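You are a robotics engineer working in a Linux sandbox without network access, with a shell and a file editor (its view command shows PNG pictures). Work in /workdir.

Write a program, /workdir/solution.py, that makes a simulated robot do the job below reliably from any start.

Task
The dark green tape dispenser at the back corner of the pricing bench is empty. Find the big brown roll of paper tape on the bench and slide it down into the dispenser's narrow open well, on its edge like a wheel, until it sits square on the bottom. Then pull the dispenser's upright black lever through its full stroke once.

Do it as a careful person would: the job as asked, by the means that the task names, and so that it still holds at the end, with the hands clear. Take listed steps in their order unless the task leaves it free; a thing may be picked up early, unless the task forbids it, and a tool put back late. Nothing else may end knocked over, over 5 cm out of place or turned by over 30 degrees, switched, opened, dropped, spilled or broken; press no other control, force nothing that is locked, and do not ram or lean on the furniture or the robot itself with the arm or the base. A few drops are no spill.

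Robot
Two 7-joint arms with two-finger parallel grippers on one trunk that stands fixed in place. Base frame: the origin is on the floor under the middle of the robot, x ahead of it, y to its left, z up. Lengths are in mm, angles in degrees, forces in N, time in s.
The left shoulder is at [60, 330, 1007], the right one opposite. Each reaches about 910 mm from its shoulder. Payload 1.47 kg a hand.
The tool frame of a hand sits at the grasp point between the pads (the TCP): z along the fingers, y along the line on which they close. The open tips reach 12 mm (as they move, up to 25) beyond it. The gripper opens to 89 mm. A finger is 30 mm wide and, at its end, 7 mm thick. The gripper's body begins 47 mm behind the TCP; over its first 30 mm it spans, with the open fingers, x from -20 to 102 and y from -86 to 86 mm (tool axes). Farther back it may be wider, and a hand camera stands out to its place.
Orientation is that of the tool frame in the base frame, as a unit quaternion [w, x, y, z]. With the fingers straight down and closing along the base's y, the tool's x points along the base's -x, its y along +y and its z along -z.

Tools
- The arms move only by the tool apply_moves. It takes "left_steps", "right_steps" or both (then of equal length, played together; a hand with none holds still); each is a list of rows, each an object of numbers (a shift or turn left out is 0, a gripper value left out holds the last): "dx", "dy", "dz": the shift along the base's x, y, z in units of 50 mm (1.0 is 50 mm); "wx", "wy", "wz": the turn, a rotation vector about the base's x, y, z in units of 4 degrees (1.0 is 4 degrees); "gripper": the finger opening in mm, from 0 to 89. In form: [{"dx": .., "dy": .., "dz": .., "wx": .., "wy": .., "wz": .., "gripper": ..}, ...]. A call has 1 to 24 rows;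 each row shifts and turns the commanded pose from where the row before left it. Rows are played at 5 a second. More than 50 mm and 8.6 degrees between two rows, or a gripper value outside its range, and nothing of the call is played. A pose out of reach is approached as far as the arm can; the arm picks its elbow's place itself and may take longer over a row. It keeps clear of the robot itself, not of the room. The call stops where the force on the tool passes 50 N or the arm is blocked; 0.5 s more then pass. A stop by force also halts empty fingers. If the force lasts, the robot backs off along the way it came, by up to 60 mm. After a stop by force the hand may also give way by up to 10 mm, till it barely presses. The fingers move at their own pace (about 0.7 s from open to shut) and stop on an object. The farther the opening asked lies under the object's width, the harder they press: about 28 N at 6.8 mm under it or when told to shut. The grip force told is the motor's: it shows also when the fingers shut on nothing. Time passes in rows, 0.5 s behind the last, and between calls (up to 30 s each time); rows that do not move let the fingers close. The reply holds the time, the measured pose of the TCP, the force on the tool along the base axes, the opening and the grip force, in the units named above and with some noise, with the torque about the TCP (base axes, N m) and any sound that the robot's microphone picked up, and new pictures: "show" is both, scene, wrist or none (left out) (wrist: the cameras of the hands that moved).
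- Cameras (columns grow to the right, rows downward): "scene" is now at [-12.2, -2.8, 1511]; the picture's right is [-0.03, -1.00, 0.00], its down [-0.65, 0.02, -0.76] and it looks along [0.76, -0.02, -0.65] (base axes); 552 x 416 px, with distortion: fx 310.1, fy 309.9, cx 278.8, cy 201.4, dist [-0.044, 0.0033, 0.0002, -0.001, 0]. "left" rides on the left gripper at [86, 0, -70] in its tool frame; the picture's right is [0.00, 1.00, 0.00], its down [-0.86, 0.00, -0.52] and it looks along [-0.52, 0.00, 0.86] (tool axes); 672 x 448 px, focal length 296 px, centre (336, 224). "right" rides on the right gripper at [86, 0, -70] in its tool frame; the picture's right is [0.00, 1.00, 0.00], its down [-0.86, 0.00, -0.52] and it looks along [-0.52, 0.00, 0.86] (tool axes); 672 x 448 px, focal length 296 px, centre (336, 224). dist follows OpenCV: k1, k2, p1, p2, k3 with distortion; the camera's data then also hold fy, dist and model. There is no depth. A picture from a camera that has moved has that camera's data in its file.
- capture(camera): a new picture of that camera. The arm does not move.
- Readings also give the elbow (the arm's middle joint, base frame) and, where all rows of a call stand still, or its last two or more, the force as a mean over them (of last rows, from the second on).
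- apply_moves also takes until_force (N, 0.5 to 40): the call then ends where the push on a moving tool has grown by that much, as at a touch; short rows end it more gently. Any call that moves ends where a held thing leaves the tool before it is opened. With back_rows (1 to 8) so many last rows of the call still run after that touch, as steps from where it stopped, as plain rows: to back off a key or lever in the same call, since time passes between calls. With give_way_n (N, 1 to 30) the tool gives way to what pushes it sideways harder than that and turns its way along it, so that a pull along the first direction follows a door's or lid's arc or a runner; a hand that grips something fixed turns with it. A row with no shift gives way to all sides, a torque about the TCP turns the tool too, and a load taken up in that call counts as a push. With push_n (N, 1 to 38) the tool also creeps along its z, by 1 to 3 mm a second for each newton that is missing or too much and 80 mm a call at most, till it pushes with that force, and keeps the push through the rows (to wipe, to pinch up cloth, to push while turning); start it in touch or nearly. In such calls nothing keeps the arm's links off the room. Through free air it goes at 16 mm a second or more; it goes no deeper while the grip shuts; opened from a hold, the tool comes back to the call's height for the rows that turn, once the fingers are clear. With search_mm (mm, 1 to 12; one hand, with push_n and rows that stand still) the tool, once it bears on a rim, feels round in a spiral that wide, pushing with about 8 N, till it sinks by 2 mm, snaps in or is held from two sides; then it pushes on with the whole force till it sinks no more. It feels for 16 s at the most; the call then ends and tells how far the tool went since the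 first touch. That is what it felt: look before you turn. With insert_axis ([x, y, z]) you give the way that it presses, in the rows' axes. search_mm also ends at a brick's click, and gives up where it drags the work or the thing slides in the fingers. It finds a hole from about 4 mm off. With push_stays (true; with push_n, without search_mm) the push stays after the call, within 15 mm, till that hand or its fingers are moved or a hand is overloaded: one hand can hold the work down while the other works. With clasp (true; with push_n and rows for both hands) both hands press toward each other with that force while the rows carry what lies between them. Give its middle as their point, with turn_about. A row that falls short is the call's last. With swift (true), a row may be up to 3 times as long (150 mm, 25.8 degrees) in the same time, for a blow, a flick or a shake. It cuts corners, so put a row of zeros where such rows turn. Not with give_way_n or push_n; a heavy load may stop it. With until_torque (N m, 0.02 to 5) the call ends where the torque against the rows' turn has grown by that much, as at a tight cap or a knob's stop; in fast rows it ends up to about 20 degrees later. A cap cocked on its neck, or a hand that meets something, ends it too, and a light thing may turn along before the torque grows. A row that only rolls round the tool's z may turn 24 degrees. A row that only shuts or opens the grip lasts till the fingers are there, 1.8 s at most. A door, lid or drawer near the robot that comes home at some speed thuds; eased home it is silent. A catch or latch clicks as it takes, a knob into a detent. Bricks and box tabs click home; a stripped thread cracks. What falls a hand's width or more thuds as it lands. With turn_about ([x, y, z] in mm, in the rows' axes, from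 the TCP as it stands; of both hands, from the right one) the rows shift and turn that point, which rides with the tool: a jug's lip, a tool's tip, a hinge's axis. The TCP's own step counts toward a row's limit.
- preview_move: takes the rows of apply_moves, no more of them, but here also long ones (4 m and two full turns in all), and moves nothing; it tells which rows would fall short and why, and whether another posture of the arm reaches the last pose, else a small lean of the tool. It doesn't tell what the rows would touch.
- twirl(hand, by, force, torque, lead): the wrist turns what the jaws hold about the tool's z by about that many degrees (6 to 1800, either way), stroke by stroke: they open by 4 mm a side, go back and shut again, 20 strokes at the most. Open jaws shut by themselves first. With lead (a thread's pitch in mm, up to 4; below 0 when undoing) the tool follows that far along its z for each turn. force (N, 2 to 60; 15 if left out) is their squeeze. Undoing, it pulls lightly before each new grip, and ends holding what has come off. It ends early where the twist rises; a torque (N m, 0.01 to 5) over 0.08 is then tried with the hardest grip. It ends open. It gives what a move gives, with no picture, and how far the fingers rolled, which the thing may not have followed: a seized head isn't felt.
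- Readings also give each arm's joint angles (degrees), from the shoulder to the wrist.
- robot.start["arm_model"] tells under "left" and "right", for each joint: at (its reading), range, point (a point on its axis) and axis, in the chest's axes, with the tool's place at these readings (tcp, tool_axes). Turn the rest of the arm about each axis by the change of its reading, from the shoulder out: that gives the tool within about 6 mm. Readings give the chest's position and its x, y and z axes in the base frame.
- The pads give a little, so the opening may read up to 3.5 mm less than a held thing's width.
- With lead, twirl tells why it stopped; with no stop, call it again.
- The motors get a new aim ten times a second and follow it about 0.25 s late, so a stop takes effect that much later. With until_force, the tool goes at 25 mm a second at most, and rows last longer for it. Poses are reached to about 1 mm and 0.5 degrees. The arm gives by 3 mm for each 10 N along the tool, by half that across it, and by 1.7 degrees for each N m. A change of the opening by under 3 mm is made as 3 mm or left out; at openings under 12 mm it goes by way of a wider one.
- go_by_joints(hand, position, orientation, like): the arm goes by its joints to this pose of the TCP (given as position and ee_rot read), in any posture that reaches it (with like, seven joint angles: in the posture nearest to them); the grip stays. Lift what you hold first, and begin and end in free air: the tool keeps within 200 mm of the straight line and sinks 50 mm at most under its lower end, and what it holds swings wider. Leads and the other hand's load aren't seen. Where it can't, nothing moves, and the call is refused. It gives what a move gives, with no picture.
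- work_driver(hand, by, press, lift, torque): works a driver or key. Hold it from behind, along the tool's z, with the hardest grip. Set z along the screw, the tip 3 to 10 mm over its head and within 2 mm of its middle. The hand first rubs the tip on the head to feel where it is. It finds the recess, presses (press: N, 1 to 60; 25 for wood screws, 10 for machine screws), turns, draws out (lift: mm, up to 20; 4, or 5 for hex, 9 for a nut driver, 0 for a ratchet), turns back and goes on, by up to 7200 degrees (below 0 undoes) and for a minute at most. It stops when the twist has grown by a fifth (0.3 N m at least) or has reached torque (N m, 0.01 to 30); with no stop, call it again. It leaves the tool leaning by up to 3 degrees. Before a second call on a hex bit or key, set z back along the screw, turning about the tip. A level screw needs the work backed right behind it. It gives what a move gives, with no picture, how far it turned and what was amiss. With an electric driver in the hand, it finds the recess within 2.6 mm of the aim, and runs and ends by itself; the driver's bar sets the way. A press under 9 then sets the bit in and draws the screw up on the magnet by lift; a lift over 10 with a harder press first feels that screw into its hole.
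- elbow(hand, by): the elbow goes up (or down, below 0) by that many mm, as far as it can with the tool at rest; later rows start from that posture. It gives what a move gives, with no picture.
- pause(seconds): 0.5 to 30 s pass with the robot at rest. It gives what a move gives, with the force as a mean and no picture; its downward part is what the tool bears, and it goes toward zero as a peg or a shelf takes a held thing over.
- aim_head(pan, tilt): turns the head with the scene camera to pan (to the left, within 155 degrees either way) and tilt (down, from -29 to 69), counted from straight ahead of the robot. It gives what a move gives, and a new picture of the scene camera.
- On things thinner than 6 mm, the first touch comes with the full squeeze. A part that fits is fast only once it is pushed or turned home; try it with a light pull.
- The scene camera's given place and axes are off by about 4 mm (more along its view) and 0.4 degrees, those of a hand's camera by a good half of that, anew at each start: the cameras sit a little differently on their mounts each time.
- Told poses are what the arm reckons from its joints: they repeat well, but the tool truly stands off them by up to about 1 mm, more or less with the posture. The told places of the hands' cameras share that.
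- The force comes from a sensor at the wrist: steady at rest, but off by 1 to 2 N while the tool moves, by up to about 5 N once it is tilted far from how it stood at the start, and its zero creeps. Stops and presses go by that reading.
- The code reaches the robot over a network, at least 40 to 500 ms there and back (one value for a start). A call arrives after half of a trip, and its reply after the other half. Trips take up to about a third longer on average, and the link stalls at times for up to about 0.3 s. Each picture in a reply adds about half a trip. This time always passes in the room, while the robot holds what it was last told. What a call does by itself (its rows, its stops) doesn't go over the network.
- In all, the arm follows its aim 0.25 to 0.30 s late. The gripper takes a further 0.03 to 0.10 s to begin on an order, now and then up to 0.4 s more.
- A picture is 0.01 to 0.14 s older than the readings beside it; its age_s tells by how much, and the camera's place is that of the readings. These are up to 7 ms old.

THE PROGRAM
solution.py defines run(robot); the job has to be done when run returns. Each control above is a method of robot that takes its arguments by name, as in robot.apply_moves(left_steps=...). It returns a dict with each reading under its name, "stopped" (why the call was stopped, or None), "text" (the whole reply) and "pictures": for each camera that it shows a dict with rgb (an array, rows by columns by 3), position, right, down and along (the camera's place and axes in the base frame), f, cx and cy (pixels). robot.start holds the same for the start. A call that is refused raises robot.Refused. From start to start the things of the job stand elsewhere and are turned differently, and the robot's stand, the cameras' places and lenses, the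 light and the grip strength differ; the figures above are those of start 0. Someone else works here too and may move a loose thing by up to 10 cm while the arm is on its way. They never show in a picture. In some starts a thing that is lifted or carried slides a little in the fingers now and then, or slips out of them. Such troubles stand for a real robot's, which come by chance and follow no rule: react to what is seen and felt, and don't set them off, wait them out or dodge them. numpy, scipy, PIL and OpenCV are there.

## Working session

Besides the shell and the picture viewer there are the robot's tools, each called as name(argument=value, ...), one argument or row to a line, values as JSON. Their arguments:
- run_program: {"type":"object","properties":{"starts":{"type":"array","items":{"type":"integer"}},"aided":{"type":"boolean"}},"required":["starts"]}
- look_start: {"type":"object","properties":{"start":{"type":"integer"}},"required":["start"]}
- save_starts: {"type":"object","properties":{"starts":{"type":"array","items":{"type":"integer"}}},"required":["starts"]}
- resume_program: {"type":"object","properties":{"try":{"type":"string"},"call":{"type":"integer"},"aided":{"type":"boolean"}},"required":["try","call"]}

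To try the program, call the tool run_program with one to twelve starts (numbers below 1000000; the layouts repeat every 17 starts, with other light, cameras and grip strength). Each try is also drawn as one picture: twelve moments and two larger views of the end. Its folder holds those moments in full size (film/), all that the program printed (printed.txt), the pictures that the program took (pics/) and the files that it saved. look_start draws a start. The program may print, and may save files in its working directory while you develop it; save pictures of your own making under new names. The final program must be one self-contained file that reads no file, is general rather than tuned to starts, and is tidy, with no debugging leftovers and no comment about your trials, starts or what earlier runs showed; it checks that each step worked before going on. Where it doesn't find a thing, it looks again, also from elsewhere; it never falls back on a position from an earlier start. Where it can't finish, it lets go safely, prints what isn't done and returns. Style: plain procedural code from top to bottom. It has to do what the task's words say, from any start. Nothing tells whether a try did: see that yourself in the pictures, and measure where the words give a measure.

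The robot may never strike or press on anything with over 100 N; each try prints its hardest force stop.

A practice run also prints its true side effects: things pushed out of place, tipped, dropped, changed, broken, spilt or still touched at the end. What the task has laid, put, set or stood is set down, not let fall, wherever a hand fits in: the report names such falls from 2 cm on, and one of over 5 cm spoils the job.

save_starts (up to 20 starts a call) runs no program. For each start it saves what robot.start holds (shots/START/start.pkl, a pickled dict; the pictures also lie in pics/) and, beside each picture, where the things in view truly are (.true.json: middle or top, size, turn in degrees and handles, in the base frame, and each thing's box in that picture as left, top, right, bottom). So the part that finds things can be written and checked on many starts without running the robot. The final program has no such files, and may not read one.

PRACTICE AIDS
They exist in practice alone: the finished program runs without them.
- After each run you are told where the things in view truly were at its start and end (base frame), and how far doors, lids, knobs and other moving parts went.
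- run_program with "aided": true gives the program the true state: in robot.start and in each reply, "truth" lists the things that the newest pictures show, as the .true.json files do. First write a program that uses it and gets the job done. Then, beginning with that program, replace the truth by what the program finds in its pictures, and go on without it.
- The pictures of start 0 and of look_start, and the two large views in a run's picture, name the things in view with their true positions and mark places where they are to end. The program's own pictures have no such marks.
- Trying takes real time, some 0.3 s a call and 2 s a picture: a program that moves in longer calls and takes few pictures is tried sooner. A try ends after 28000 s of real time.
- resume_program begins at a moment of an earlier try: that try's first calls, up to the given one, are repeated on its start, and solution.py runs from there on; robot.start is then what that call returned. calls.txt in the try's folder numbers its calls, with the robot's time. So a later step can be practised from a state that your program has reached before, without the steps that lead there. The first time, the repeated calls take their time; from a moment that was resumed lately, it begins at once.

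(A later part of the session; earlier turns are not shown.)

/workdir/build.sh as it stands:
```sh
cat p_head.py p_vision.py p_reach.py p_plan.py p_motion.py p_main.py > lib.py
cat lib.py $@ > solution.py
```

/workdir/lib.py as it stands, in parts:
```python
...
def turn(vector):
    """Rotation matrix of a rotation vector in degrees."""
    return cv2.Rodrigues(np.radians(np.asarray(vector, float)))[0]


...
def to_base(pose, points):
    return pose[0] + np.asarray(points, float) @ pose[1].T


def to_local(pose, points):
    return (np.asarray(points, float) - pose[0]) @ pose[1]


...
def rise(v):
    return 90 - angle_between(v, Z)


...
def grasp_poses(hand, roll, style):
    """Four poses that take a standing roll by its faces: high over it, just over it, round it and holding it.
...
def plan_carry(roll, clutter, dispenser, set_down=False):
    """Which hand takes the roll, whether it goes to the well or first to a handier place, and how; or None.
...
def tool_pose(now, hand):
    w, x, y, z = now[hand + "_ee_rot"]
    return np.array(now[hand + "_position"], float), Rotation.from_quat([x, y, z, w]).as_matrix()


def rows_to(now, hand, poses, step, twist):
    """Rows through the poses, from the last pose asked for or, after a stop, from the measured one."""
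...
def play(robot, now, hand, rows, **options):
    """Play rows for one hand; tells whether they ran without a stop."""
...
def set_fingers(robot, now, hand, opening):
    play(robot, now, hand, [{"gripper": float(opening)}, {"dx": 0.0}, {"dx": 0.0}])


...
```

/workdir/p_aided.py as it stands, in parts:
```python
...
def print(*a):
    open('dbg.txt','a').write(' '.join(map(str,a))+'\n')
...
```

run_program(
  starts=[31007,308,325,317,334,322,339,356,310,313,315,316],
)

```text
start 31007: the program ran to its end; ended at 221 s after 99 calls; force stops 0; side effects: tape roll on the floor; tape roll was dropped, not set down; picture: runs/023_start31007/film.png
truly, at the start (base frame, mm): kraft tape roll middle [770.0, 183.0, 912.0], turned -9.0 degrees; tape dispenser roll well top [486.0, -186.0, 862.0], turned 135.0 degrees; tape dispenser lever middle [492.0, -86.0, 1040.0], turned to -0.0 degrees (shut 0.0, open 60.0); tub sealer press lever middle [747.0, -285.0, 1068.0], turned to -0.0 degrees (shut 0.0, open 35.0)
truly, at the end (base frame, mm): kraft tape roll middle [663.0, 397.0, 25.0], turned -36.0 degrees; tape dispenser lever middle [492.0, -86.0, 1040.0], turned to -0.0 degrees (shut 0.0, open 60.0)
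truly, parts that move: tape dispenser lever turns from 0 (shut) to 60 (open) degrees: -0 at the start, -0 to -0 on the way, -0 at the end; tub sealer press lever turns from 0 (shut) to 35 (open) degrees: -0 at the start, -0 to -0 on the way, -0 at the end; tub sealer power switch turns from -25 (shut) to 25 (open) degrees: -25 at the start, -25 to -25 on the way, -25 at the end; tub sealer carriage slides from 0 (shut) to 120 (open) mm: 0 at the start, 0 to 0 on the way, 0 at the end; thermometer read key slides from 0 (shut) to 3 (open) mm: -0 at the start, -0 to -0 on the way, -0 at the end
The roll slipped out of the fingers; looking for it.
Not done: loading the roll and pulling the lever (the roll was not found at a place where a hand can take it).

start 308: the program ran to its end; ended at 187 s after 90 calls; force stops 0; side effects: none; picture: runs/023_start308/film.png
truly, at the start (base frame, mm): kraft tape roll middle [868.0, 178.0, 912.0], turned 125.0 degrees; tape dispenser lever middle [562.0, -156.0, 1040.0], turned to -0.0 degrees (shut 0.0, open 60.0)
truly, at the end (base frame, mm): kraft tape roll middle [553.0, -260.0, 924.0], turned 135.0 degrees; tape dispenser lever middle [562.0, -156.0, 1040.0], turned to -0.0 degrees (shut 0.0, open 60.0)
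truly, parts that move: tape dispenser lever turns from 0 (shut) to 60 (open) degrees: -0 at the start, -0 to 60 on the way, -0 at the end; tub sealer press lever turns from 0 (shut) to 35 (open) degrees: -0 at the start, -0 to -0 on the way, -0 at the end; tub sealer power switch turns from -25 (shut) to 25 (open) degrees: -25 at the start, -25 to -25 on the way, -25 at the end; tub sealer carriage slides from 0 (shut) to 120 (open) mm: 0 at the start, 0 to 0 on the way, 0 at the end; thermometer read key slides from 0 (shut) to 3 (open) mm: -0 at the start, -0 to -0 on the way, -0 at the end
Done: the roll sits in the well and the lever went through its stroke once.

start 325: the program ran to its end; ended at 217 s after 96 calls; force stops 0; side effects: none; picture: runs/023_start325/film.png
truly, at the start (base frame, mm): kraft tape roll middle [868.0, 178.0, 912.0], turned 125.0 degrees; tape dispenser lever middle [562.0, -156.0, 1040.0], turned to -0.0 degrees (shut 0.0, open 60.0)
truly, at the end (base frame, mm): kraft tape roll middle [559.0, -257.0, 923.0], turned 136.0 degrees; tape dispenser lever middle [562.0, -156.0, 1040.0], turned to -0.0 degrees (shut 0.0, open 60.0)
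truly, parts that move: tape dispenser lever turns from 0 (shut) to 60 (open) degrees: -0 at the start, -0 to 60 on the way, -0 at the end; tub sealer press lever turns from 0 (shut) to 35 (open) degrees: -0 at the start, -0 to -0 on the way, -0 at the end; tub sealer power switch turns from -25 (shut) to 25 (open) degrees: -25 at the start, -25 to -25 on the way, -25 at the end; tub sealer carriage slides from 0 (shut) to 120 (open) mm: 0 at the start, 0 to 0 on the way, 0 at the end; pricing bench fourth bay top drawer slides from 0 (shut) to 336 (open) mm: 0 at the start, 0 to 0 on the way, 0 at the end; thermometer read key slides from 0 (shut) to 3 (open) mm: -0 at the start, -0 to -0 on the way, -0 at the end
Done: the roll sits in the well and the lever went through its stroke once.

start 317: the program ran to its end; ended at 199 s after 111 calls; force stops 0; side effects: none; picture: runs/023_start317/film.png
truly, at the start (base frame, mm): kraft tape roll middle [719.0, 179.0, 912.0], turned -35.0 degrees; tape dispenser lever middle [492.0, -86.0, 1040.0], turned to -0.0 degrees (shut 0.0, open 60.0)
truly, at the end (base frame, mm): kraft tape roll middle [483.0, -189.0, 924.0], turned -45.0 degrees; tape dispenser lever middle [492.0, -86.0, 1040.0], turned to -0.0 degrees (shut 0.0, open 60.0)
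truly, parts that move: tape dispenser lever turns from 0 (shut) to 60 (open) degrees: -0 at the start, -0 to 60 on the way, -0 at the end; tub sealer press lever turns from 0 (shut) to 35 (open) degrees: -0 at the start, -0 to -0 on the way, -0 at the end; tub sealer power switch turns from -25 (shut) to 25 (open) degrees: -25 at the start, -25 to -25 on the way, -25 at the end; tub sealer carriage slides from 0 (shut) to 120 (open) mm: 0 at the start, 0 to 0 on the way, 0 at the end; thermometer read key slides from 0 (shut) to 3 (open) mm: -0 at the start, -0 to -0 on the way, -0 at the end
The roll slipped out of the fingers; looking for it.
Done: the roll sits in the well and the lever went through its stroke once.

start 334: the program ran to its end; ended at 191 s after 88 calls; force stops 0; side effects: none; picture: runs/023_start334/film.png
truly, at the start (base frame, mm): kraft tape roll middle [719.0, 179.0, 912.0], turned -35.0 degrees; tape dispenser roll well top [486.0, -186.0, 862.0], turned 135.0 degrees; tape dispenser lever middle [492.0, -86.0, 1040.0], turned to -0.0 degrees (shut 0.0, open 60.0)
truly, at the end (base frame, mm): kraft tape roll middle [483.0, -188.0, 924.0], turned -45.0 degrees; tape dispenser lever middle [492.0, -86.0, 1040.0], turned to -0.0 degrees (shut 0.0, open 60.0)
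truly, parts that move: tape dispenser lever turns from 0 (shut) to 60 (open) degrees: -0 at the start, -0 to 60 on the way, -0 at the end; tub sealer press lever turns from 0 (shut) to 35 (open) degrees: -0 at the start, -0 to -0 on the way, -0 at the end; tub sealer power switch turns from -25 (shut) to 25 (open) degrees: -25 at the start, -25 to -25 on the way, -25 at the end; tub sealer carriage slides from 0 (shut) to 120 (open) mm: 0 at the start, 0 to 0 on the way, 0 at the end; thermometer read key slides from 0 (shut) to 3 (open) mm: -0 at the start, -0 to -0 on the way, -0 at the end
Done: the roll sits in the well and the lever went through its stroke once.

start 322: the program ran to its end; ended at 188 s after 89 calls; force stops 0; side effects: none; picture: runs/023_start322/film.png
truly, at the start (base frame, mm): kraft tape roll middle [770.0, 183.0, 912.0], turned -9.0 degrees; tape dispenser lever middle [492.0, -86.0, 1040.0], turned to -0.0 degrees (shut 0.0, open 60.0)
truly, at the end (base frame, mm): kraft tape roll middle [483.0, -189.0, 924.0], turned -45.0 degrees; tape dispenser lever middle [492.0, -86.0, 1040.0], turned to -0.0 degrees (shut 0.0, open 60.0)
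truly, parts that move: tape dispenser lever turns from 0 (shut) to 60 (open) degrees: -0 at the start, -0 to 60 on the way, -0 at the end; tub sealer press lever turns from 0 (shut) to 35 (open) degrees: -0 at the start, -0 to -0 on the way, -0 at the end; tub sealer power switch turns from -25 (shut) to 25 (open) degrees: -25 at the start, -25 to -25 on the way, -25 at the end; tub sealer carriage slides from 0 (shut) to 120 (open) mm: 0 at the start, 0 to 0 on the way, 0 at the end; thermometer read key slides from 0 (shut) to 3 (open) mm: -0 at the start, -0 to -0 on the way, -0 at the end
Done: the roll sits in the well and the lever went through its stroke once.

start 339: the program ran to its end; ended at 186 s after 88 calls; force stops 0; side effects: none; picture: runs/023_start339/film.png
truly, at the start (base frame, mm): kraft tape roll middle [770.0, 183.0, 912.0], turned -9.0 degrees; tape dispenser lever middle [492.0, -86.0, 1040.0], turned to -0.0 degrees (shut 0.0, open 60.0); tub sealer press lever middle [747.0, -285.0, 1068.0], turned to -0.0 degrees (shut 0.0, open 35.0); tub sealer power switch middle [641.0, -231.0, 871.0], turned to -25.0 degrees (shut -25.0, open 25.0)
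truly, at the end (base frame, mm): kraft tape roll middle [487.0, -189.0, 923.0], turned -44.0 degrees; tape dispenser lever middle [492.0, -86.0, 1040.0], turned to -0.0 degrees (shut 0.0, open 60.0)
truly, parts that move: tape dispenser lever turns from 0 (shut) to 60 (open) degrees: -0 at the start, -0 to 60 on the way, -0 at the end; tub sealer press lever turns from 0 (shut) to 35 (open) degrees: -0 at the start, -0 to -0 on the way, -0 at the end; tub sealer power switch turns from -25 (shut) to 25 (open) degrees: -25 at the start, -25 to -25 on the way, -25 at the end; tub sealer carriage slides from 0 (shut) to 120 (open) mm: 0 at the start, 0 to 0 on the way, 0 at the end; thermometer read key slides from 0 (shut) to 3 (open) mm: -0 at the start, -0 to -0 on the way, -0 at the end
Done: the roll sits in the well and the lever went through its stroke once.

start 356: the program ran to its end; ended at 200 s after 90 calls; force stops 0; side effects: none; picture: runs/023_start356/film.png
truly, at the start (base frame, mm): kraft tape roll middle [770.0, 183.0, 912.0], turned -9.0 degrees; tape dispenser lever middle [492.0, -86.0, 1040.0], turned to -0.0 degrees (shut 0.0, open 60.0); tub sealer press lever middle [747.0, -285.0, 1068.0], turned to -0.0 degrees (shut 0.0, open 35.0); tub sealer power switch middle [641.0, -231.0, 871.0], turned to -25.0 degrees (shut -25.0, open 25.0)
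truly, at the end (base frame, mm): kraft tape roll middle [483.0, -189.0, 924.0], turned -45.0 degrees; tape dispenser lever middle [492.0, -86.0, 1040.0], turned to -0.0 degrees (shut 0.0, open 60.0)
truly, parts that move: tape dispenser lever turns from 0 (shut) to 60 (open) degrees: -0 at the start, -0 to 60 on the way, -0 at the end; tub sealer press lever turns from 0 (shut) to 35 (open) degrees: -0 at the start, -0 to -0 on the way, -0 at the end; tub sealer power switch turns from -25 (shut) to 25 (open) degrees: -25 at the start, -25 to -25 on the way, -25 at the end; tub sealer carriage slides from 0 (shut) to 120 (open) mm: 0 at the start, 0 to 0 on the way, 0 at the end; pricing bench fourth bay top drawer slides from 0 (shut) to 336 (open) mm: 0 at the start, 0 to 0 on the way, 0 at the end; thermometer read key slides from 0 (shut) to 3 (open) mm: -0 at the start, -0 to -0 on the way, -0 at the end
Done: the roll sits in the well and the lever went through its stroke once.

start 310: the program ran to its end; ended at 223 s after 107 calls; force stops 0; side effects: none; picture: runs/023_start310/film.png
truly, at the start (base frame, mm): kraft tape roll middle [623.0, 379.0, 912.0], turned -160.0 degrees; tape dispenser lever middle [458.0, -163.0, 1040.0], turned to -0.0 degrees (shut 0.0, open 60.0); thermometer read key middle [540.0, 395.0, 881.0], slid to -0.0 (shut 0.0, open 3.0); infrared thermometer middle [540.0, 377.0, 864.0], turned 180.0 degrees
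truly, at the end (base frame, mm): kraft tape roll middle [527.0, -242.0, 924.0], turned -180.0 degrees; tape dispenser lever middle [458.0, -163.0, 1040.0], turned to -0.0 degrees (shut 0.0, open 60.0); thermometer read key middle [540.0, 395.0, 881.0], slid to -0.0 (shut 0.0, open 3.0); infrared thermometer middle [540.0, 377.0, 864.0], turned 180.0 degrees
truly, parts that move: tape dispenser lever turns from 0 (shut) to 60 (open) degrees: -0 at the start, -0 to 60 on the way, -0 at the end; thermometer read key slides from 0 (shut) to 3 (open) mm: -0 at the start, -0 to -0 on the way, -0 at the end; tub sealer press lever turns from 0 (shut) to 35 (open) degrees: -0 at the start, -0 to -0 on the way, -0 at the end; tub sealer carriage slides from 0 (shut) to 120 (open) mm: 0 at the start, 0 to 0 on the way, 0 at the end; tub sealer power switch turns from -25 (shut) to 25 (open) degrees: -25 at the start, -25 to -25 on the way, -25 at the end; pricing bench fourth bay top drawer slides from 0 (shut) to 336 (open) mm: 0 at the start, 0 to 0 on the way, 0 at the end
The roll slipped out of the fingers; looking for it.
Done: the roll sits in the well and the lever went through its stroke once.

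start 313: the program ran to its end; ended at 195 s after 110 calls; force stops 0; side effects: none; picture: runs/023_start313/film.png
truly, at the start (base frame, mm): kraft tape roll middle [583.0, 348.0, 912.0], turned 93.0 degrees; tape dispenser lever middle [558.0, -63.0, 1040.0], turned to -0.0 degrees (shut 0.0, open 60.0)
truly, at the end (base frame, mm): kraft tape roll middle [626.0, -142.0, 924.0], turned 180.0 degrees; tape dispenser lever middle [558.0, -63.0, 1040.0], turned to -0.0 degrees (shut 0.0, open 60.0)
truly, parts that move: tape dispenser lever turns from 0 (shut) to 60 (open) degrees: -0 at the start, -0 to 60 on the way, -0 at the end; tub sealer press lever turns from 0 (shut) to 35 (open) degrees: -0 at the start, -0 to -0 on the way, -0 at the end; tub sealer carriage slides from 0 (shut) to 120 (open) mm: 0 at the start, 0 to 0 on the way, 0 at the end; tub sealer power switch turns from -25 (shut) to 25 (open) degrees: -25 at the start, -25 to -25 on the way, -25 at the end; thermometer read key slides from 0 (shut) to 3 (open) mm: -0 at the start, -0 to -0 on the way, -0 at the end; pricing bench fourth bay top drawer slides from 0 (shut) to 336 (open) mm: 0 at the start, 0 to 0 on the way, 0 at the end
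The roll slipped out of the fingers; looking for it.
Done: the roll sits in the well and the lever went through its stroke once.

start 315: the program ran to its end; ended at 175 s after 91 calls; force stops 0; side effects: none; picture: runs/023_start315/film.png
truly, at the start (base frame, mm): kraft tape roll middle [700.0, 288.0, 912.0], turned 42.0 degrees; tape dispenser lever middle [508.0, -213.0, 1040.0], turned to -0.0 degrees (shut 0.0, open 60.0); thermometer read key middle [590.0, 345.0, 881.0], slid to -0.0 (shut 0.0, open 3.0)
truly, at the end (base frame, mm): kraft tape roll middle [576.0, -288.0, 924.0], turned 0.0 degrees; tape dispenser lever middle [508.0, -213.0, 1040.0], turned to -0.0 degrees (shut 0.0, open 60.0)
truly, parts that move: tape dispenser lever turns from 0 (shut) to 60 (open) degrees: -0 at the start, -0 to 60 on the way, -0 at the end; thermometer read key slides from 0 (shut) to 3 (open) mm: -0 at the start, -0 to -0 on the way, -0 at the end; tub sealer press lever turns from 0 (shut) to 35 (open) degrees: -0 at the start, -0 to -0 on the way, -0 at the end; tub sealer carriage slides from 0 (shut) to 120 (open) mm: 0 at the start, 0 to 0 on the way, 0 at the end; tub sealer power switch turns from -25 (shut) to 25 (open) degrees: -25 at the start, -25 to -25 on the way, -25 at the end; pricing bench fourth bay top drawer slides from 0 (shut) to 336 (open) mm: 0 at the start, 0 to 0 on the way, 0 at the end
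Done: the roll sits in the well and the lever went through its stroke once.

start 316: the program ran to its end; ended at 207 s after 120 calls; force stops 0; side effects: none; picture: runs/023_start316/film.png
truly, at the start (base frame, mm): kraft tape roll middle [699.0, 298.0, 912.0], turned 67.0 degrees; tape dispenser lever middle [508.0, -213.0, 1040.0], turned to -0.0 degrees (shut 0.0, open 60.0); thermometer read key middle [590.0, 345.0, 881.0], slid to -0.0 (shut 0.0, open 3.0)
truly, at the end (base frame, mm): kraft tape roll middle [572.0, -291.0, 924.0], turned -180.0 degrees; tape dispenser lever middle [508.0, -213.0, 1040.0], turned to -0.0 degrees (shut 0.0, open 60.0)
truly, parts that move: tape dispenser lever turns from 0 (shut) to 60 (open) degrees: -0 at the start, -0 to 60 on the way, -0 at the end; thermometer read key slides from 0 (shut) to 3 (open) mm: -0 at the start, -0 to -0 on the way, -0 at the end; tub sealer press lever turns from 0 (shut) to 35 (open) degrees: -0 at the start, -0 to -0 on the way, -0 at the end; tub sealer carriage slides from 0 (shut) to 120 (open) mm: 0 at the start, 0 to 0 on the way, 0 at the end; tub sealer power switch turns from -25 (shut) to 25 (open) degrees: -25 at the start, -25 to -25 on the way, -25 at the end; pricing bench fourth bay top drawer slides from 0 (shut) to 336 (open) mm: 0 at the start, 0 to 0 on the way, 0 at the end
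The roll slipped out of the fingers; looking for it.
The roll slipped out of the fingers; looking for it.
The roll slipped out of the fingers; looking for it.
Done: the roll sits in the well and the lever went through its stroke once.
```

```bash
cd /workdir && cp solution.py old/final_v5.py; sed -n 18,44p runs/023_start31007/calls.txt | tr '\n' ';'; ls runs/023_start31007/pics | grep png | head -20 | tr '\n' ' '
```

```text
18 44.0 s pause;19 44.2 s capture;20 54.5 s apply_moves;21 59.5 s apply_moves;22 60.7 s pause;23 60.9 s capture;24 66.7 s apply_moves;25 67.9 s pause;26 68.1 s capture;27 71.0 s apply_moves;28 72.3 s pause;29 72.5 s capture;30 76.5 s apply_moves;31 78.5 s apply_moves;32 81.5 s apply_moves;33 83.3 s apply_moves;34 88.1 s apply_moves;35 90.1 s apply_moves;36 92.2 s apply_moves;37 93.8 s apply_moves;38 95.1 s pause;39 95.3 s capture;40 99.9 s apply_moves;41 101.4 s aim_head;42 102.7 s pause;43 102.9 s capture;44 106.0 s aim_head;000_left.png 000_right.png 000_scene.png 007_scene.png 009_scene.png 010_scene.png 012_scene.png 016_right.png 020_right.png 024_right.png 030_left.png 034_left.png 038_left.png 051_left.png 054_scene.png 056_scene.png 057_scene.png 059_scene.png 060_scene.png 062_scene.png 
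```

```bash
cd /workdir && cat > p_watch.py <<'E'


def run(robot):
    np.set_printoptions(precision=1,suppress=True,linewidth=200)
    now = dict(robot.start)
    D=(np.array([486.15,-185.6,850.]),turn(Z*-45))
    roll=(np.array([768.,182,912]),turn(Z*-9))
    CL=to_base(D,[[80+47*np.cos(a),398+47*np.sin(a),0] for a in np.arange(0,6.3,.2)])
    h,_,style,way=plan_carry(roll,CL,D);print(style, grasp_poses(h,roll,style)[-1][0]-tool_pose(now,h)[0], grasp_poses(h,roll,style)[-1][1][:,1]@tool_pose(now,h)[1][:,1])
    def tr(r):
        T=tool_pose(now,h)
        return [(to_local(D,t['centre']),to_local(T,t['centre']), t['yaw'], t['tilt']) for t in r.get('truth') or [] if t['name'] == 'kraft tape roll']
    set_fingers(robot,now,h,OPENING)
    rows=rows_to(now,h,way[:-1],22,6.5)
    for i in range(0,len(rows),CHUNK):
        ok=play(robot,now,h,rows[i:i+CHUNK],show='both')
        T=tool_pose(now,h)
        print(i,now['time'],to_local(D,T[0]),round(rise(T[1][:,1]),1),now['left_grip_width'],now['left_gripper_force'],now['left_force'],tr(now),now['stopped'])
        if not ok: break
    now.update(robot.pause(seconds=1));print(tr(robot.capture(camera='scene')))
OPENING,CHUNK=0,3
E
sh build.sh p_watch.py
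```

```text
(no output)
```

resume_program(
  try="023_start31007",
  call=32,
  aided=true,
)

```text
start 31007: the program ran to its end; ended at 98 s after 9 calls; force stops 0; side effects: none; picture: runs/024_start31007/film.png
truly, at the start (base frame, mm): kraft tape roll middle [770.0, 183.0, 912.0], turned -9.0 degrees; tape dispenser roll well top [486.0, -186.0, 862.0], turned 135.0 degrees; tape dispenser lever middle [492.0, -86.0, 1040.0], turned to -0.0 degrees (shut 0.0, open 60.0); tub sealer press lever middle [747.0, -285.0, 1068.0], turned to -0.0 degrees (shut 0.0, open 35.0)
truly, at the end (base frame, mm): kraft tape roll middle [820.0, 183.0, 912.0], turned -96.0 degrees; tape dispenser lever middle [492.0, -86.0, 1040.0], turned to -0.0 degrees (shut 0.0, open 60.0); cabbage pickle tub middle [826.0, 37.0, 880.0], turned 135.0 degrees; infrared thermometer middle [932.0, 239.0, 864.0], turned 135.0 degrees; radish pickle tub middle [904.0, -41.0, 880.0], turned 135.0 degrees; cucumber pickle tub middle [981.0, -119.0, 880.0], turned 135.0 degrees
truly, parts that move: tape dispenser lever turns from 0 (shut) to 60 (open) degrees: -0 at the start, -0 to -0 on the way, -0 at the end; tub sealer press lever turns from 0 (shut) to 35 (open) degrees: -0 at the start, -0 to -0 on the way, -0 at the end; tub sealer power switch turns from -25 (shut) to 25 (open) degrees: -25 at the start, -25 to -25 on the way, -25 at the end; tub sealer carriage slides from 0 (shut) to 120 (open) mm: 0 at the start, 0 to 0 on the way, 0 at the end; thermometer read key slides from 0 (shut) to 3 (open) mm: -0 at the start, -0 to -0 on the way, -0 at the end
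(array([ 1. , -0.2,  0. ]), 0, 17) [2.6 3.3 0.3] 0.9999557406289185
0 87.5 [-87.4 437.6 108.6] 15.8 49.9 27.6 [0.0, 0.4, -1.4] [(array([-77.6, 449.3,  66. ]), array([ 4. ,  0.6, 45.1]), -29.0, 18)] None
3 89.1 [-86.3 438.1 110.6] 13.1 49.9 27.3 [0.1, -0.6, -2.7] [(array([-75.5, 450. ,  69. ]), array([ 4.5,  0.3, 44.4]), -49.0, 18)] None
6 91.0 [-86.6 438.8 112.6] 8.8 49.9 27.5 [-0.1, 0.3, -2.6] [(array([-74.1, 450. ,  71. ]), array([ 4.1,  0.7, 44.7]), -68.0, 18)] None
9 92.5 [-87.1 439.9 113.1] 3.5 49.9 27.9 [0.2, 0.1, -2.9] [(array([-73.4, 450.7,  71. ]), array([ 4.7,  0.4, 45.4]), -87.0, 17)] None
12 94.3 [-87.6 440.4 136.1] -0.1 49.9 28.1 [0.2, 0.2, -2.6] [(array([-73.4, 449.3,  94. ]), array([ 3.9,  1.1, 45.2]), -99.0, 17)] None
15 96.1 [-87.5 440.4 198.7] -0.1 26.7 3.0 [0.2, 0.2, 0.3] [(array([-59.2, 472. ,  63. ]), array([ -0.2,  -8.7, 141.9]), -96.0, 16)] stopped in row 3 (left hand): the held thing left the tool; the commanded pose is now the measured one
[(array([-24.6, 496.7,  62. ]), array([ 40.4,  -8.3, 155.6]), -96.0, 55)]
```

```bash
cd /workdir && sed -i 's/^OPENING,CHUNK=.*/OPENING,CHUNK=0,24/' p_watch.py && sh build.sh p_watch.py
```

```text
(no output)
```

resume_program(
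  try="023_start31007",
  call=32,
  aided=true,
)

```text
start 31007: the program ran to its end; ended at 94 s after 4 calls; force stops 0; side effects: tape roll is still touched; picture: runs/025_start31007/film.png
truly, at the start (base frame, mm): kraft tape roll middle [770.0, 183.0, 912.0], turned -9.0 degrees; tape dispenser roll well top [486.0, -186.0, 862.0], turned 135.0 degrees; tape dispenser lever middle [492.0, -86.0, 1040.0], turned to -0.0 degrees (shut 0.0, open 60.0); tub sealer press lever middle [747.0, -285.0, 1068.0], turned to -0.0 degrees (shut 0.0, open 35.0)
truly, at the end (base frame, mm): kraft tape roll middle [689.0, 114.0, 1000.0], turned -65.0 degrees; tape dispenser lever middle [492.0, -86.0, 1040.0], turned to -0.0 degrees (shut 0.0, open 60.0); cabbage pickle tub middle [826.0, 37.0, 880.0], turned 135.0 degrees; radish pickle tub middle [904.0, -41.0, 880.0], turned 135.0 degrees; infrared thermometer middle [932.0, 239.0, 864.0], turned 135.0 degrees; thermometer read key middle [944.0, 251.0, 881.0], slid to -0.0 (shut 0.0, open 3.0); tub sealer power switch middle [641.0, -231.0, 871.0], turned to -25.0 degrees (shut -25.0, open 25.0); tub sealer press lever middle [747.0, -285.0, 1068.0], turned to -0.0 degrees (shut 0.0, open 35.0); tub sealer carriage middle [766.0, -266.0, 903.0], slid to 0.0 (shut 0.0, open 120.0); cucumber pickle tub middle [981.0, -119.0, 880.0], turned 135.0 degrees
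truly, parts that move: tape dispenser lever turns from 0 (shut) to 60 (open) degrees: -0 at the start, -0 to -0 on the way, -0 at the end; tub sealer press lever turns from 0 (shut) to 35 (open) degrees: -0 at the start, -0 to -0 on the way, -0 at the end; thermometer read key slides from 0 (shut) to 3 (open) mm: -0 at the start, -0 to -0 on the way, -0 at the end; tub sealer power switch turns from -25 (shut) to 25 (open) degrees: -25 at the start, -25 to -25 on the way, -25 at the end; tub sealer carriage slides from 0 (shut) to 120 (open) mm: 0 at the start, 0 to 0 on the way, 0 at the end
(array([ 1. , -0.2,  0. ]), 0, 17) [2.6 3.3 0.3] 0.9999557406289185
0 91.7 [-73.1 344.4 193.6] -0.4 49.9 27.3 [0.4, 0.3, -3.0] [(array([-69.1, 356. , 150. ]), array([ 4.2,  0. , 45.1]), -65.0, 10)] None
[(array([-68.4, 355.3, 150. ]), array([ 4.5,  0.6, 45.1]), -65.0, 10)]
```

```bash
cd /workdir && sed -i 's/^OPENING,CHUNK=.*/OPENING,CHUNK=43,24/' p_watch.py && sh build.sh p_watch.py
```

```text
(no output)
```

resume_program(
  try="023_start31007",
  call=32,
  aided=true,
)

```text
start 31007: the program ran to its end; ended at 94 s after 4 calls; force stops 0; side effects: tape roll is still touched; picture: runs/026_start31007/film.png
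truly, at the start (base frame, mm): kraft tape roll middle [770.0, 183.0, 912.0], turned -9.0 degrees; tape dispenser roll well top [486.0, -186.0, 862.0], turned 135.0 degrees; tape dispenser lever middle [492.0, -86.0, 1040.0], turned to -0.0 degrees (shut 0.0, open 60.0); tub sealer press lever middle [747.0, -285.0, 1068.0], turned to -0.0 degrees (shut 0.0, open 35.0)
truly, at the end (base frame, mm): kraft tape roll middle [687.0, 114.0, 997.0], turned -65.0 degrees; tape dispenser lever middle [492.0, -86.0, 1040.0], turned to -0.0 degrees (shut 0.0, open 60.0); cabbage pickle tub middle [826.0, 37.0, 880.0], turned 135.0 degrees; radish pickle tub middle [904.0, -41.0, 880.0], turned 135.0 degrees; infrared thermometer middle [932.0, 239.0, 864.0], turned 135.0 degrees; thermometer read key middle [944.0, 251.0, 881.0], slid to -0.0 (shut 0.0, open 3.0); tub sealer power switch middle [641.0, -231.0, 871.0], turned to -25.0 degrees (shut -25.0, open 25.0); tub sealer press lever middle [747.0, -285.0, 1068.0], turned to -0.0 degrees (shut 0.0, open 35.0); tub sealer carriage middle [766.0, -266.0, 903.0], slid to 0.0 (shut 0.0, open 120.0); cucumber pickle tub middle [981.0, -119.0, 880.0], turned 135.0 degrees
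truly, parts that move: tape dispenser lever turns from 0 (shut) to 60 (open) degrees: -0 at the start, -0 to -0 on the way, -0 at the end; tub sealer press lever turns from 0 (shut) to 35 (open) degrees: -0 at the start, -0 to -0 on the way, -0 at the end; thermometer read key slides from 0 (shut) to 3 (open) mm: -0 at the start, -0 to -0 on the way, -0 at the end; tub sealer power switch turns from -25 (shut) to 25 (open) degrees: -25 at the start, -25 to -25 on the way, -25 at the end; tub sealer carriage slides from 0 (shut) to 120 (open) mm: 0 at the start, 0 to 0 on the way, 0 at the end
(array([ 1. , -0.2,  0. ]), 0, 17) [2.6 3.3 0.3] 0.9999557406289185
0 91.7 [-73.6 344.1 193.8] -0.1 49.6 26.9 [0.5, 0.3, -3.0] [(array([-70.5, 354.6, 147. ]), array([ 2.7, -0.5, 48. ]), -65.0, 7)] None
[(array([-69.8, 353.9, 147. ]), array([ 2.6,  0.1, 47.9]), -65.0, 7)]
```

```bash
cd /workdir && sh build.sh && cmp solution.py old/final_v5.py && awk 'length>120' solution.py | wc -l; python -c "print([s%17 for s in (40800,51801,62903,74005,85006,96109,107112,118214,129214,140316,151404,162512)])"
```

```text
0
[0, 2, 3, 4, 6, 8, 12, 13, 14, 15, 2, 9]
```

run_program(
  starts=[408000,408001,408002,408003,408004,408005,408006,408007,408008,408009,408010,408011],
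)

```text
start 408000: the program ran to its end; ended at 136 s after 67 calls; force stops 0; side effects: none; picture: runs/027_start408000/film.png
truly, at the start (base frame, mm): kraft tape roll middle [498.0, 255.0, 912.0], turned 10.0 degrees; tape dispenser lever middle [508.0, -213.0, 1040.0], turned to -0.0 degrees (shut 0.0, open 60.0)
truly, at the end (base frame, mm): kraft tape roll middle [577.0, -288.0, 924.0], turned 0.0 degrees; tape dispenser lever middle [508.0, -213.0, 1040.0], turned to -0.0 degrees (shut 0.0, open 60.0)
truly, parts that move: tape dispenser lever turns from 0 (shut) to 60 (open) degrees: -0 at the start, -0 to 60 on the way, -0 at the end; thermometer read key slides from 0 (shut) to 3 (open) mm: -0 at the start, -0 to -0 on the way, -0 at the end; tub sealer press lever turns from 0 (shut) to 35 (open) degrees: -0 at the start, -0 to -0 on the way, -0 at the end; tub sealer carriage slides from 0 (shut) to 120 (open) mm: 0 at the start, 0 to 0 on the way, 0 at the end; tub sealer power switch turns from -25 (shut) to 25 (open) degrees: -25 at the start, -25 to -25 on the way, -25 at the end; pricing bench fourth bay top drawer slides from 0 (shut) to 336 (open) mm: 0 at the start, 0 to 0 on the way, 0 at the end
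Done: the roll sits in the well and the lever went through its stroke once.

start 408001: the program ran to its end; ended at 152 s after 68 calls; force stops 0; side effects: none; picture: runs/027_start408001/film.png
truly, at the start (base frame, mm): kraft tape roll middle [340.0, 453.0, 912.0], turned -7.0 degrees; tape dispenser lever middle [358.0, -63.0, 1040.0], turned to -0.0 degrees (shut 0.0, open 60.0); cabbage pickle tub middle [498.0, 260.0, 880.0], turned 180.0 degrees; tub sealer press lever middle [680.0, -23.0, 1068.0], turned to -0.0 degrees (shut 0.0, open 35.0); radish pickle tub middle [608.0, 260.0, 880.0], turned 180.0 degrees
truly, at the end (base frame, mm): kraft tape roll middle [425.0, -134.0, 923.0], turned 0.0 degrees; tape dispenser lever middle [358.0, -63.0, 1040.0], turned to -0.0 degrees (shut 0.0, open 60.0); thermometer read key middle [440.0, 495.0, 881.0], slid to -0.0 (shut 0.0, open 3.0); infrared thermometer middle [440.0, 477.0, 864.0], turned 180.0 degrees; cabbage pickle tub middle [498.0, 260.0, 880.0], turned 180.0 degrees
truly, parts that move: tape dispenser lever turns from 0 (shut) to 60 (open) degrees: -0 at the start, -0 to 60 on the way, -0 at the end; tub sealer press lever turns from 0 (shut) to 35 (open) degrees: -0 at the start, -0 to -0 on the way, -0 at the end; thermometer read key slides from 0 (shut) to 3 (open) mm: -0 at the start, -0 to -0 on the way, -0 at the end; tub sealer power switch turns from -25 (shut) to 25 (open) degrees: -25 at the start, -25 to -25 on the way, -25 at the end; tub sealer carriage slides from 0 (shut) to 120 (open) mm: 0 at the start, 0 to 0 on the way, 0 at the end
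Done: the roll sits in the well and the lever went through its stroke once.

start 408002: the program ran to its end; ended at 204 s after 91 calls; force stops 0; side effects: none; picture: runs/027_start408002/film.png
truly, at the start (base frame, mm): kraft tape roll middle [868.0, 178.0, 912.0], turned 125.0 degrees; tape dispenser lever middle [562.0, -156.0, 1040.0], turned to -0.0 degrees (shut 0.0, open 60.0)
truly, at the end (base frame, mm): kraft tape roll middle [554.0, -257.0, 924.0], turned 135.0 degrees; tape dispenser lever middle [562.0, -156.0, 1040.0], turned to -0.0 degrees (shut 0.0, open 60.0)
truly, parts that move: tape dispenser lever turns from 0 (shut) to 60 (open) degrees: -0 at the start, -0 to 60 on the way, -0 at the end; tub sealer press lever turns from 0 (shut) to 35 (open) degrees: -0 at the start, -0 to -0 on the way, -0 at the end; tub sealer power switch turns from -25 (shut) to 25 (open) degrees: -25 at the start, -25 to -25 on the way, -25 at the end; tub sealer carriage slides from 0 (shut) to 120 (open) mm: 0 at the start, 0 to 0 on the way, 0 at the end; pricing bench fourth bay top drawer slides from 0 (shut) to 336 (open) mm: 0 at the start, 0 to 0 on the way, 0 at the end; thermometer read key slides from 0 (shut) to 3 (open) mm: -0 at the start, -0 to -0 on the way, -0 at the end
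Done: the roll sits in the well and the lever went through its stroke once.

start 408003: the program ran to its end; ended at 141 s after 70 calls; force stops 0; side effects: none; picture: runs/027_start408003/film.png
truly, at the start (base frame, mm): kraft tape roll middle [349.0, 323.0, 912.0], turned -10.0 degrees; tape dispenser lever middle [358.0, -63.0, 1040.0], turned to -0.0 degrees (shut 0.0, open 60.0)
truly, at the end (base frame, mm): kraft tape roll middle [425.0, -140.0, 924.0], turned 0.0 degrees; tape dispenser lever middle [358.0, -63.0, 1040.0], turned to -0.0 degrees (shut 0.0, open 60.0); thermometer read key middle [440.0, 495.0, 881.0], slid to -0.0 (shut 0.0, open 3.0); infrared thermometer middle [440.0, 477.0, 864.0], turned 180.0 degrees
truly, parts that move: tape dispenser lever turns from 0 (shut) to 60 (open) degrees: -0 at the start, -0 to 60 on the way, -0 at the end; thermometer read key slides from 0 (shut) to 3 (open) mm: -0 at the start, -0 to -0 on the way, -0 at the end; tub sealer press lever turns from 0 (shut) to 35 (open) degrees: -0 at the start, -0 to -0 on the way, -0 at the end; tub sealer power switch turns from -25 (shut) to 25 (open) degrees: -25 at the start, -25 to -25 on the way, -25 at the end; tub sealer carriage slides from 0 (shut) to 120 (open) mm: 0 at the start, 0 to 0 on the way, 0 at the end
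Done: the roll sits in the well and the lever went through its stroke once.

start 408004: the program ran to its end; ended at 186 s after 90 calls; force stops 0; side effects: none; picture: runs/027_start408004/film.png
truly, at the start (base frame, mm): kraft tape roll middle [623.0, 379.0, 912.0], turned -160.0 degrees; tape dispenser lever middle [458.0, -163.0, 1040.0], turned to -0.0 degrees (shut 0.0, open 60.0)
truly, at the end (base frame, mm): kraft tape roll middle [526.0, -235.0, 924.0], turned 180.0 degrees; tape dispenser lever middle [458.0, -163.0, 1040.0], turned to -0.0 degrees (shut 0.0, open 60.0); thermometer read key middle [540.0, 395.0, 881.0], slid to -0.0 (shut 0.0, open 3.0); infrared thermometer middle [540.0, 377.0, 864.0], turned 180.0 degrees
truly, parts that move: tape dispenser lever turns from 0 (shut) to 60 (open) degrees: -0 at the start, -0 to 60 on the way, -0 at the end; thermometer read key slides from 0 (shut) to 3 (open) mm: -0 at the start, -0 to -0 on the way, -0 at the end; tub sealer press lever turns from 0 (shut) to 35 (open) degrees: -0 at the start, -0 to -0 on the way, -0 at the end; tub sealer carriage slides from 0 (shut) to 120 (open) mm: 0 at the start, 0 to 0 on the way, 0 at the end; tub sealer power switch turns from -25 (shut) to 25 (open) degrees: -25 at the start, -25 to -25 on the way, -25 at the end; pricing bench fourth bay top drawer slides from 0 (shut) to 336 (open) mm: 0 at the start, 0 to 0 on the way, 0 at the end
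Done: the roll sits in the well and the lever went through its stroke once.

start 408005: the program ran to its end; ended at 141 s after 70 calls; force stops 0; side effects: none; picture: runs/027_start408005/film.png
truly, at the start (base frame, mm): kraft tape roll middle [546.0, 435.0, 912.0], turned 87.0 degrees; tape dispenser lever middle [358.0, -63.0, 1040.0], turned to -0.0 degrees (shut 0.0, open 60.0); cabbage pickle tub middle [512.0, 260.0, 880.0], turned 180.0 degrees; tub sealer press lever middle [680.0, -23.0, 1068.0], turned to -0.0 degrees (shut 0.0, open 35.0); thermometer read key middle [440.0, 495.0, 881.0], slid to -0.0 (shut 0.0, open 3.0); infrared thermometer middle [440.0, 477.0, 864.0], turned 180.0 degrees; radish pickle tub middle [622.0, 260.0, 880.0], turned 180.0 degrees
truly, at the end (base frame, mm): kraft tape roll middle [425.0, -142.0, 924.0], turned -179.0 degrees; tape dispenser lever middle [358.0, -63.0, 1040.0], turned to -0.0 degrees (shut 0.0, open 60.0); thermometer read key middle [440.0, 495.0, 881.0], slid to -0.0 (shut 0.0, open 3.0); infrared thermometer middle [440.0, 477.0, 864.0], turned 180.0 degrees
truly, parts that move: tape dispenser lever turns from 0 (shut) to 60 (open) degrees: -0 at the start, -0 to 60 on the way, -0 at the end; tub sealer press lever turns from 0 (shut) to 35 (open) degrees: -0 at the start, -0 to -0 on the way, -0 at the end; thermometer read key slides from 0 (shut) to 3 (open) mm: -0 at the start, -0 to -0 on the way, -0 at the end; tub sealer power switch turns from -25 (shut) to 25 (open) degrees: -25 at the start, -25 to -25 on the way, -25 at the end; tub sealer carriage slides from 0 (shut) to 120 (open) mm: 0 at the start, 0 to 0 on the way, 0 at the end
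Done: the roll sits in the well and the lever went through its stroke once.

start 408006: the program ran to its end; ended at 145 s after 71 calls; force stops 0; side effects: none; picture: runs/027_start408006/film.png
truly, at the start (base frame, mm): kraft tape roll middle [338.0, 435.0, 912.0], turned -5.0 degrees; tape dispenser roll well top [425.0, -137.0, 862.0], turned -180.0 degrees; tape dispenser lever middle [358.0, -63.0, 1040.0], turned to -0.0 degrees (shut 0.0, open 60.0); tub sealer press lever middle [680.0, -23.0, 1068.0], turned to -0.0 degrees (shut 0.0, open 35.0); cabbage pickle tub middle [498.0, 260.0, 880.0], turned -180.0 degrees; tub sealer power switch middle [567.0, -60.0, 871.0], turned to -25.0 degrees (shut -25.0, open 25.0)
truly, at the end (base frame, mm): kraft tape roll middle [425.0, -142.0, 924.0], turned 0.0 degrees; tape dispenser lever middle [358.0, -63.0, 1040.0], turned to -0.0 degrees (shut 0.0, open 60.0); thermometer read key middle [440.0, 495.0, 881.0], slid to -0.0 (shut 0.0, open 3.0); infrared thermometer middle [440.0, 477.0, 864.0], turned -180.0 degrees; cabbage pickle tub middle [498.0, 260.0, 880.0], turned -180.0 degrees
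truly, parts that move: tape dispenser lever turns from 0 (shut) to 60 (open) degrees: -0 at the start, -0 to 60 on the way, -0 at the end; tub sealer press lever turns from 0 (shut) to 35 (open) degrees: -0 at the start, -0 to -0 on the way, -0 at the end; tub sealer power switch turns from -25 (shut) to 25 (open) degrees: -25 at the start, -25 to -25 on the way, -25 at the end; thermometer read key slides from 0 (shut) to 3 (open) mm: -0 at the start, -0 to -0 on the way, -0 at the end; tub sealer carriage slides from 0 (shut) to 120 (open) mm: 0 at the start, 0 to 0 on the way, 0 at the end
Done: the roll sits in the well and the lever went through its stroke once.

start 408007: the program ran to its end; ended at 169 s after 89 calls; force stops 0; side effects: none; picture: runs/027_start408007/film.png
truly, at the start (base frame, mm): kraft tape roll middle [583.0, 348.0, 912.0], turned 93.0 degrees; tape dispenser lever middle [558.0, -63.0, 1040.0], turned to -0.0 degrees (shut 0.0, open 60.0)
truly, at the end (base frame, mm): kraft tape roll middle [626.0, -135.0, 923.0], turned 180.0 degrees; tape dispenser lever middle [558.0, -63.0, 1040.0], turned to -0.0 degrees (shut 0.0, open 60.0)
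truly, parts that move: tape dispenser lever turns from 0 (shut) to 60 (open) degrees: -0 at the start, -0 to 60 on the way, -0 at the end; tub sealer press lever turns from 0 (shut) to 35 (open) degrees: -0 at the start, -0 to -0 on the way, -0 at the end; tub sealer carriage slides from 0 (shut) to 120 (open) mm: 0 at the start, 0 to 0 on the way, 0 at the end; tub sealer power switch turns from -25 (shut) to 25 (open) degrees: -25 at the start, -25 to -25 on the way, -25 at the end; thermometer read key slides from 0 (shut) to 3 (open) mm: -0 at the start, -0 to -0 on the way, -0 at the end; pricing bench fourth bay top drawer slides from 0 (shut) to 336 (open) mm: 0 at the start, 0 to 0 on the way, 0 at the end
Done: the roll sits in the well and the lever went through its stroke once.

start 408008: the program ran to its end; ended at 204 s after 103 calls; force stops 0; side effects: none; picture: runs/027_start408008/film.png
truly, at the start (base frame, mm): kraft tape roll middle [351.0, 469.0, 912.0], turned -32.0 degrees; tape dispenser lever middle [358.0, -63.0, 1040.0], turned to -0.0 degrees (shut 0.0, open 60.0); tub sealer press lever middle [680.0, -23.0, 1068.0], turned to -0.0 degrees (shut 0.0, open 35.0); cabbage pickle tub middle [560.0, 294.0, 880.0], turned 180.0 degrees; thermometer read key middle [440.0, 495.0, 881.0], slid to -0.0 (shut 0.0, open 3.0); infrared thermometer middle [440.0, 477.0, 864.0], turned 180.0 degrees; tub sealer power switch middle [567.0, -60.0, 871.0], turned to -25.0 degrees (shut -25.0, open 25.0)
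truly, at the end (base frame, mm): kraft tape roll middle [426.0, -141.0, 924.0], turned 0.0 degrees; tape dispenser lever middle [358.0, -63.0, 1040.0], turned to -0.0 degrees (shut 0.0, open 60.0); thermometer read key middle [442.0, 495.0, 881.0], slid to -0.0 (shut 0.0, open 3.0); infrared thermometer middle [441.0, 477.0, 864.0], turned 179.0 degrees
truly, parts that move: tape dispenser lever turns from 0 (shut) to 60 (open) degrees: -0 at the start, -0 to 60 on the way, -0 at the end; tub sealer press lever turns from 0 (shut) to 35 (open) degrees: -0 at the start, -0 to -0 on the way, -0 at the end; thermometer read key slides from 0 (shut) to 3 (open) mm: -0 at the start, -0 to -0 on the way, -0 at the end; tub sealer power switch turns from -25 (shut) to 25 (open) degrees: -25 at the start, -25 to -25 on the way, -25 at the end; tub sealer carriage slides from 0 (shut) to 120 (open) mm: 0 at the start, 0 to 0 on the way, 0 at the end; pricing bench fourth bay top drawer slides from 0 (shut) to 336 (open) mm: 0 at the start, 0 to 0 on the way, 0 at the end
The roll slipped out of the fingers; looking for it.
The roll slipped out of the fingers; looking for it.
Done: the roll sits in the well and the lever went through its stroke once.

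start 408009: the program ran to its end; ended at 193 s after 87 calls; force stops 0; side effects: none; picture: runs/027_start408009/film.png
truly, at the start (base frame, mm): kraft tape roll middle [700.0, 288.0, 912.0], turned 42.0 degrees; tape dispenser lever middle [508.0, -213.0, 1040.0], turned to -0.0 degrees (shut 0.0, open 60.0)
truly, at the end (base frame, mm): kraft tape roll middle [575.0, -286.0, 924.0], turned 1.0 degrees; tape dispenser lever middle [508.0, -213.0, 1040.0], turned to -0.0 degrees (shut 0.0, open 60.0)
truly, parts that move: tape dispenser lever turns from 0 (shut) to 60 (open) degrees: -0 at the start, -0 to 60 on the way, -0 at the end; tub sealer press lever turns from 0 (shut) to 35 (open) degrees: -0 at the start, -0 to -0 on the way, -0 at the end; tub sealer carriage slides from 0 (shut) to 120 (open) mm: 0 at the start, 0 to 0 on the way, 0 at the end; tub sealer power switch turns from -25 (shut) to 25 (open) degrees: -25 at the start, -25 to -25 on the way, -25 at the end; thermometer read key slides from 0 (shut) to 3 (open) mm: -0 at the start, -0 to -0 on the way, -0 at the end; pricing bench fourth bay top drawer slides from 0 (shut) to 336 (open) mm: 0 at the start, 0 to 0 on the way, 0 at the end
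Done: the roll sits in the well and the lever went through its stroke once.

start 408010: the program ran to its end; ended at 168 s after 92 calls; force stops 0; side effects: none; picture: runs/027_start408010/film.png
truly, at the start (base frame, mm): kraft tape roll middle [699.0, 298.0, 912.0], turned 67.0 degrees; tape dispenser lever middle [508.0, -213.0, 1040.0], turned to -0.0 degrees (shut 0.0, open 60.0)
truly, at the end (base frame, mm): kraft tape roll middle [573.0, -287.0, 923.0], turned -180.0 degrees; tape dispenser lever middle [508.0, -213.0, 1040.0], turned to -0.0 degrees (shut 0.0, open 60.0)
truly, parts that move: tape dispenser lever turns from 0 (shut) to 60 (open) degrees: -0 at the start, -0 to 60 on the way, -0 at the end; thermometer read key slides from 0 (shut) to 3 (open) mm: -0 at the start, -0 to -0 on the way, -0 at the end; tub sealer press lever turns from 0 (shut) to 35 (open) degrees: -0 at the start, -0 to -0 on the way, -0 at the end; tub sealer carriage slides from 0 (shut) to 120 (open) mm: 0 at the start, 0 to 0 on the way, 0 at the end; tub sealer power switch turns from -25 (shut) to 25 (open) degrees: -25 at the start, -25 to -25 on the way, -25 at the end; pricing bench fourth bay top drawer slides from 0 (shut) to 336 (open) mm: 0 at the start, 0 to 0 on the way, 0 at the end
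Done: the roll sits in the well and the lever went through its stroke once.

start 408011: the program ran to its end; ended at 213 s after 104 calls; force stops 0; side effects: none; picture: runs/027_start408011/film.png
truly, at the start (base frame, mm): kraft tape roll middle [719.0, 179.0, 912.0], turned -35.0 degrees; tape dispenser roll well top [486.0, -186.0, 862.0], turned 135.0 degrees; tape dispenser lever middle [492.0, -86.0, 1040.0], turned to -0.0 degrees (shut 0.0, open 60.0); tub sealer press lever middle [747.0, -285.0, 1068.0], turned to -0.0 degrees (shut 0.0, open 35.0); tub sealer power switch middle [641.0, -231.0, 871.0], turned to -25.0 degrees (shut -25.0, open 25.0)
truly, at the end (base frame, mm): kraft tape roll middle [490.0, -183.0, 924.0], turned -45.0 degrees; tape dispenser lever middle [492.0, -86.0, 1040.0], turned to -0.0 degrees (shut 0.0, open 60.0)
truly, parts that move: tape dispenser lever turns from 0 (shut) to 60 (open) degrees: -0 at the start, -0 to 60 on the way, -0 at the end; tub sealer press lever turns from 0 (shut) to 35 (open) degrees: -0 at the start, -0 to -0 on the way, -0 at the end; tub sealer power switch turns from -25 (shut) to 25 (open) degrees: -25 at the start, -25 to -25 on the way, -25 at the end; tub sealer carriage slides from 0 (shut) to 120 (open) mm: 0 at the start, 0 to 0 on the way, 0 at the end; thermometer read key slides from 0 (shut) to 3 (open) mm: -0 at the start, -0 to -0 on the way, -0 at the end
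The roll slipped out of the fingers; looking for it.
Done: the roll sits in the well and the lever went through its stroke once.
```

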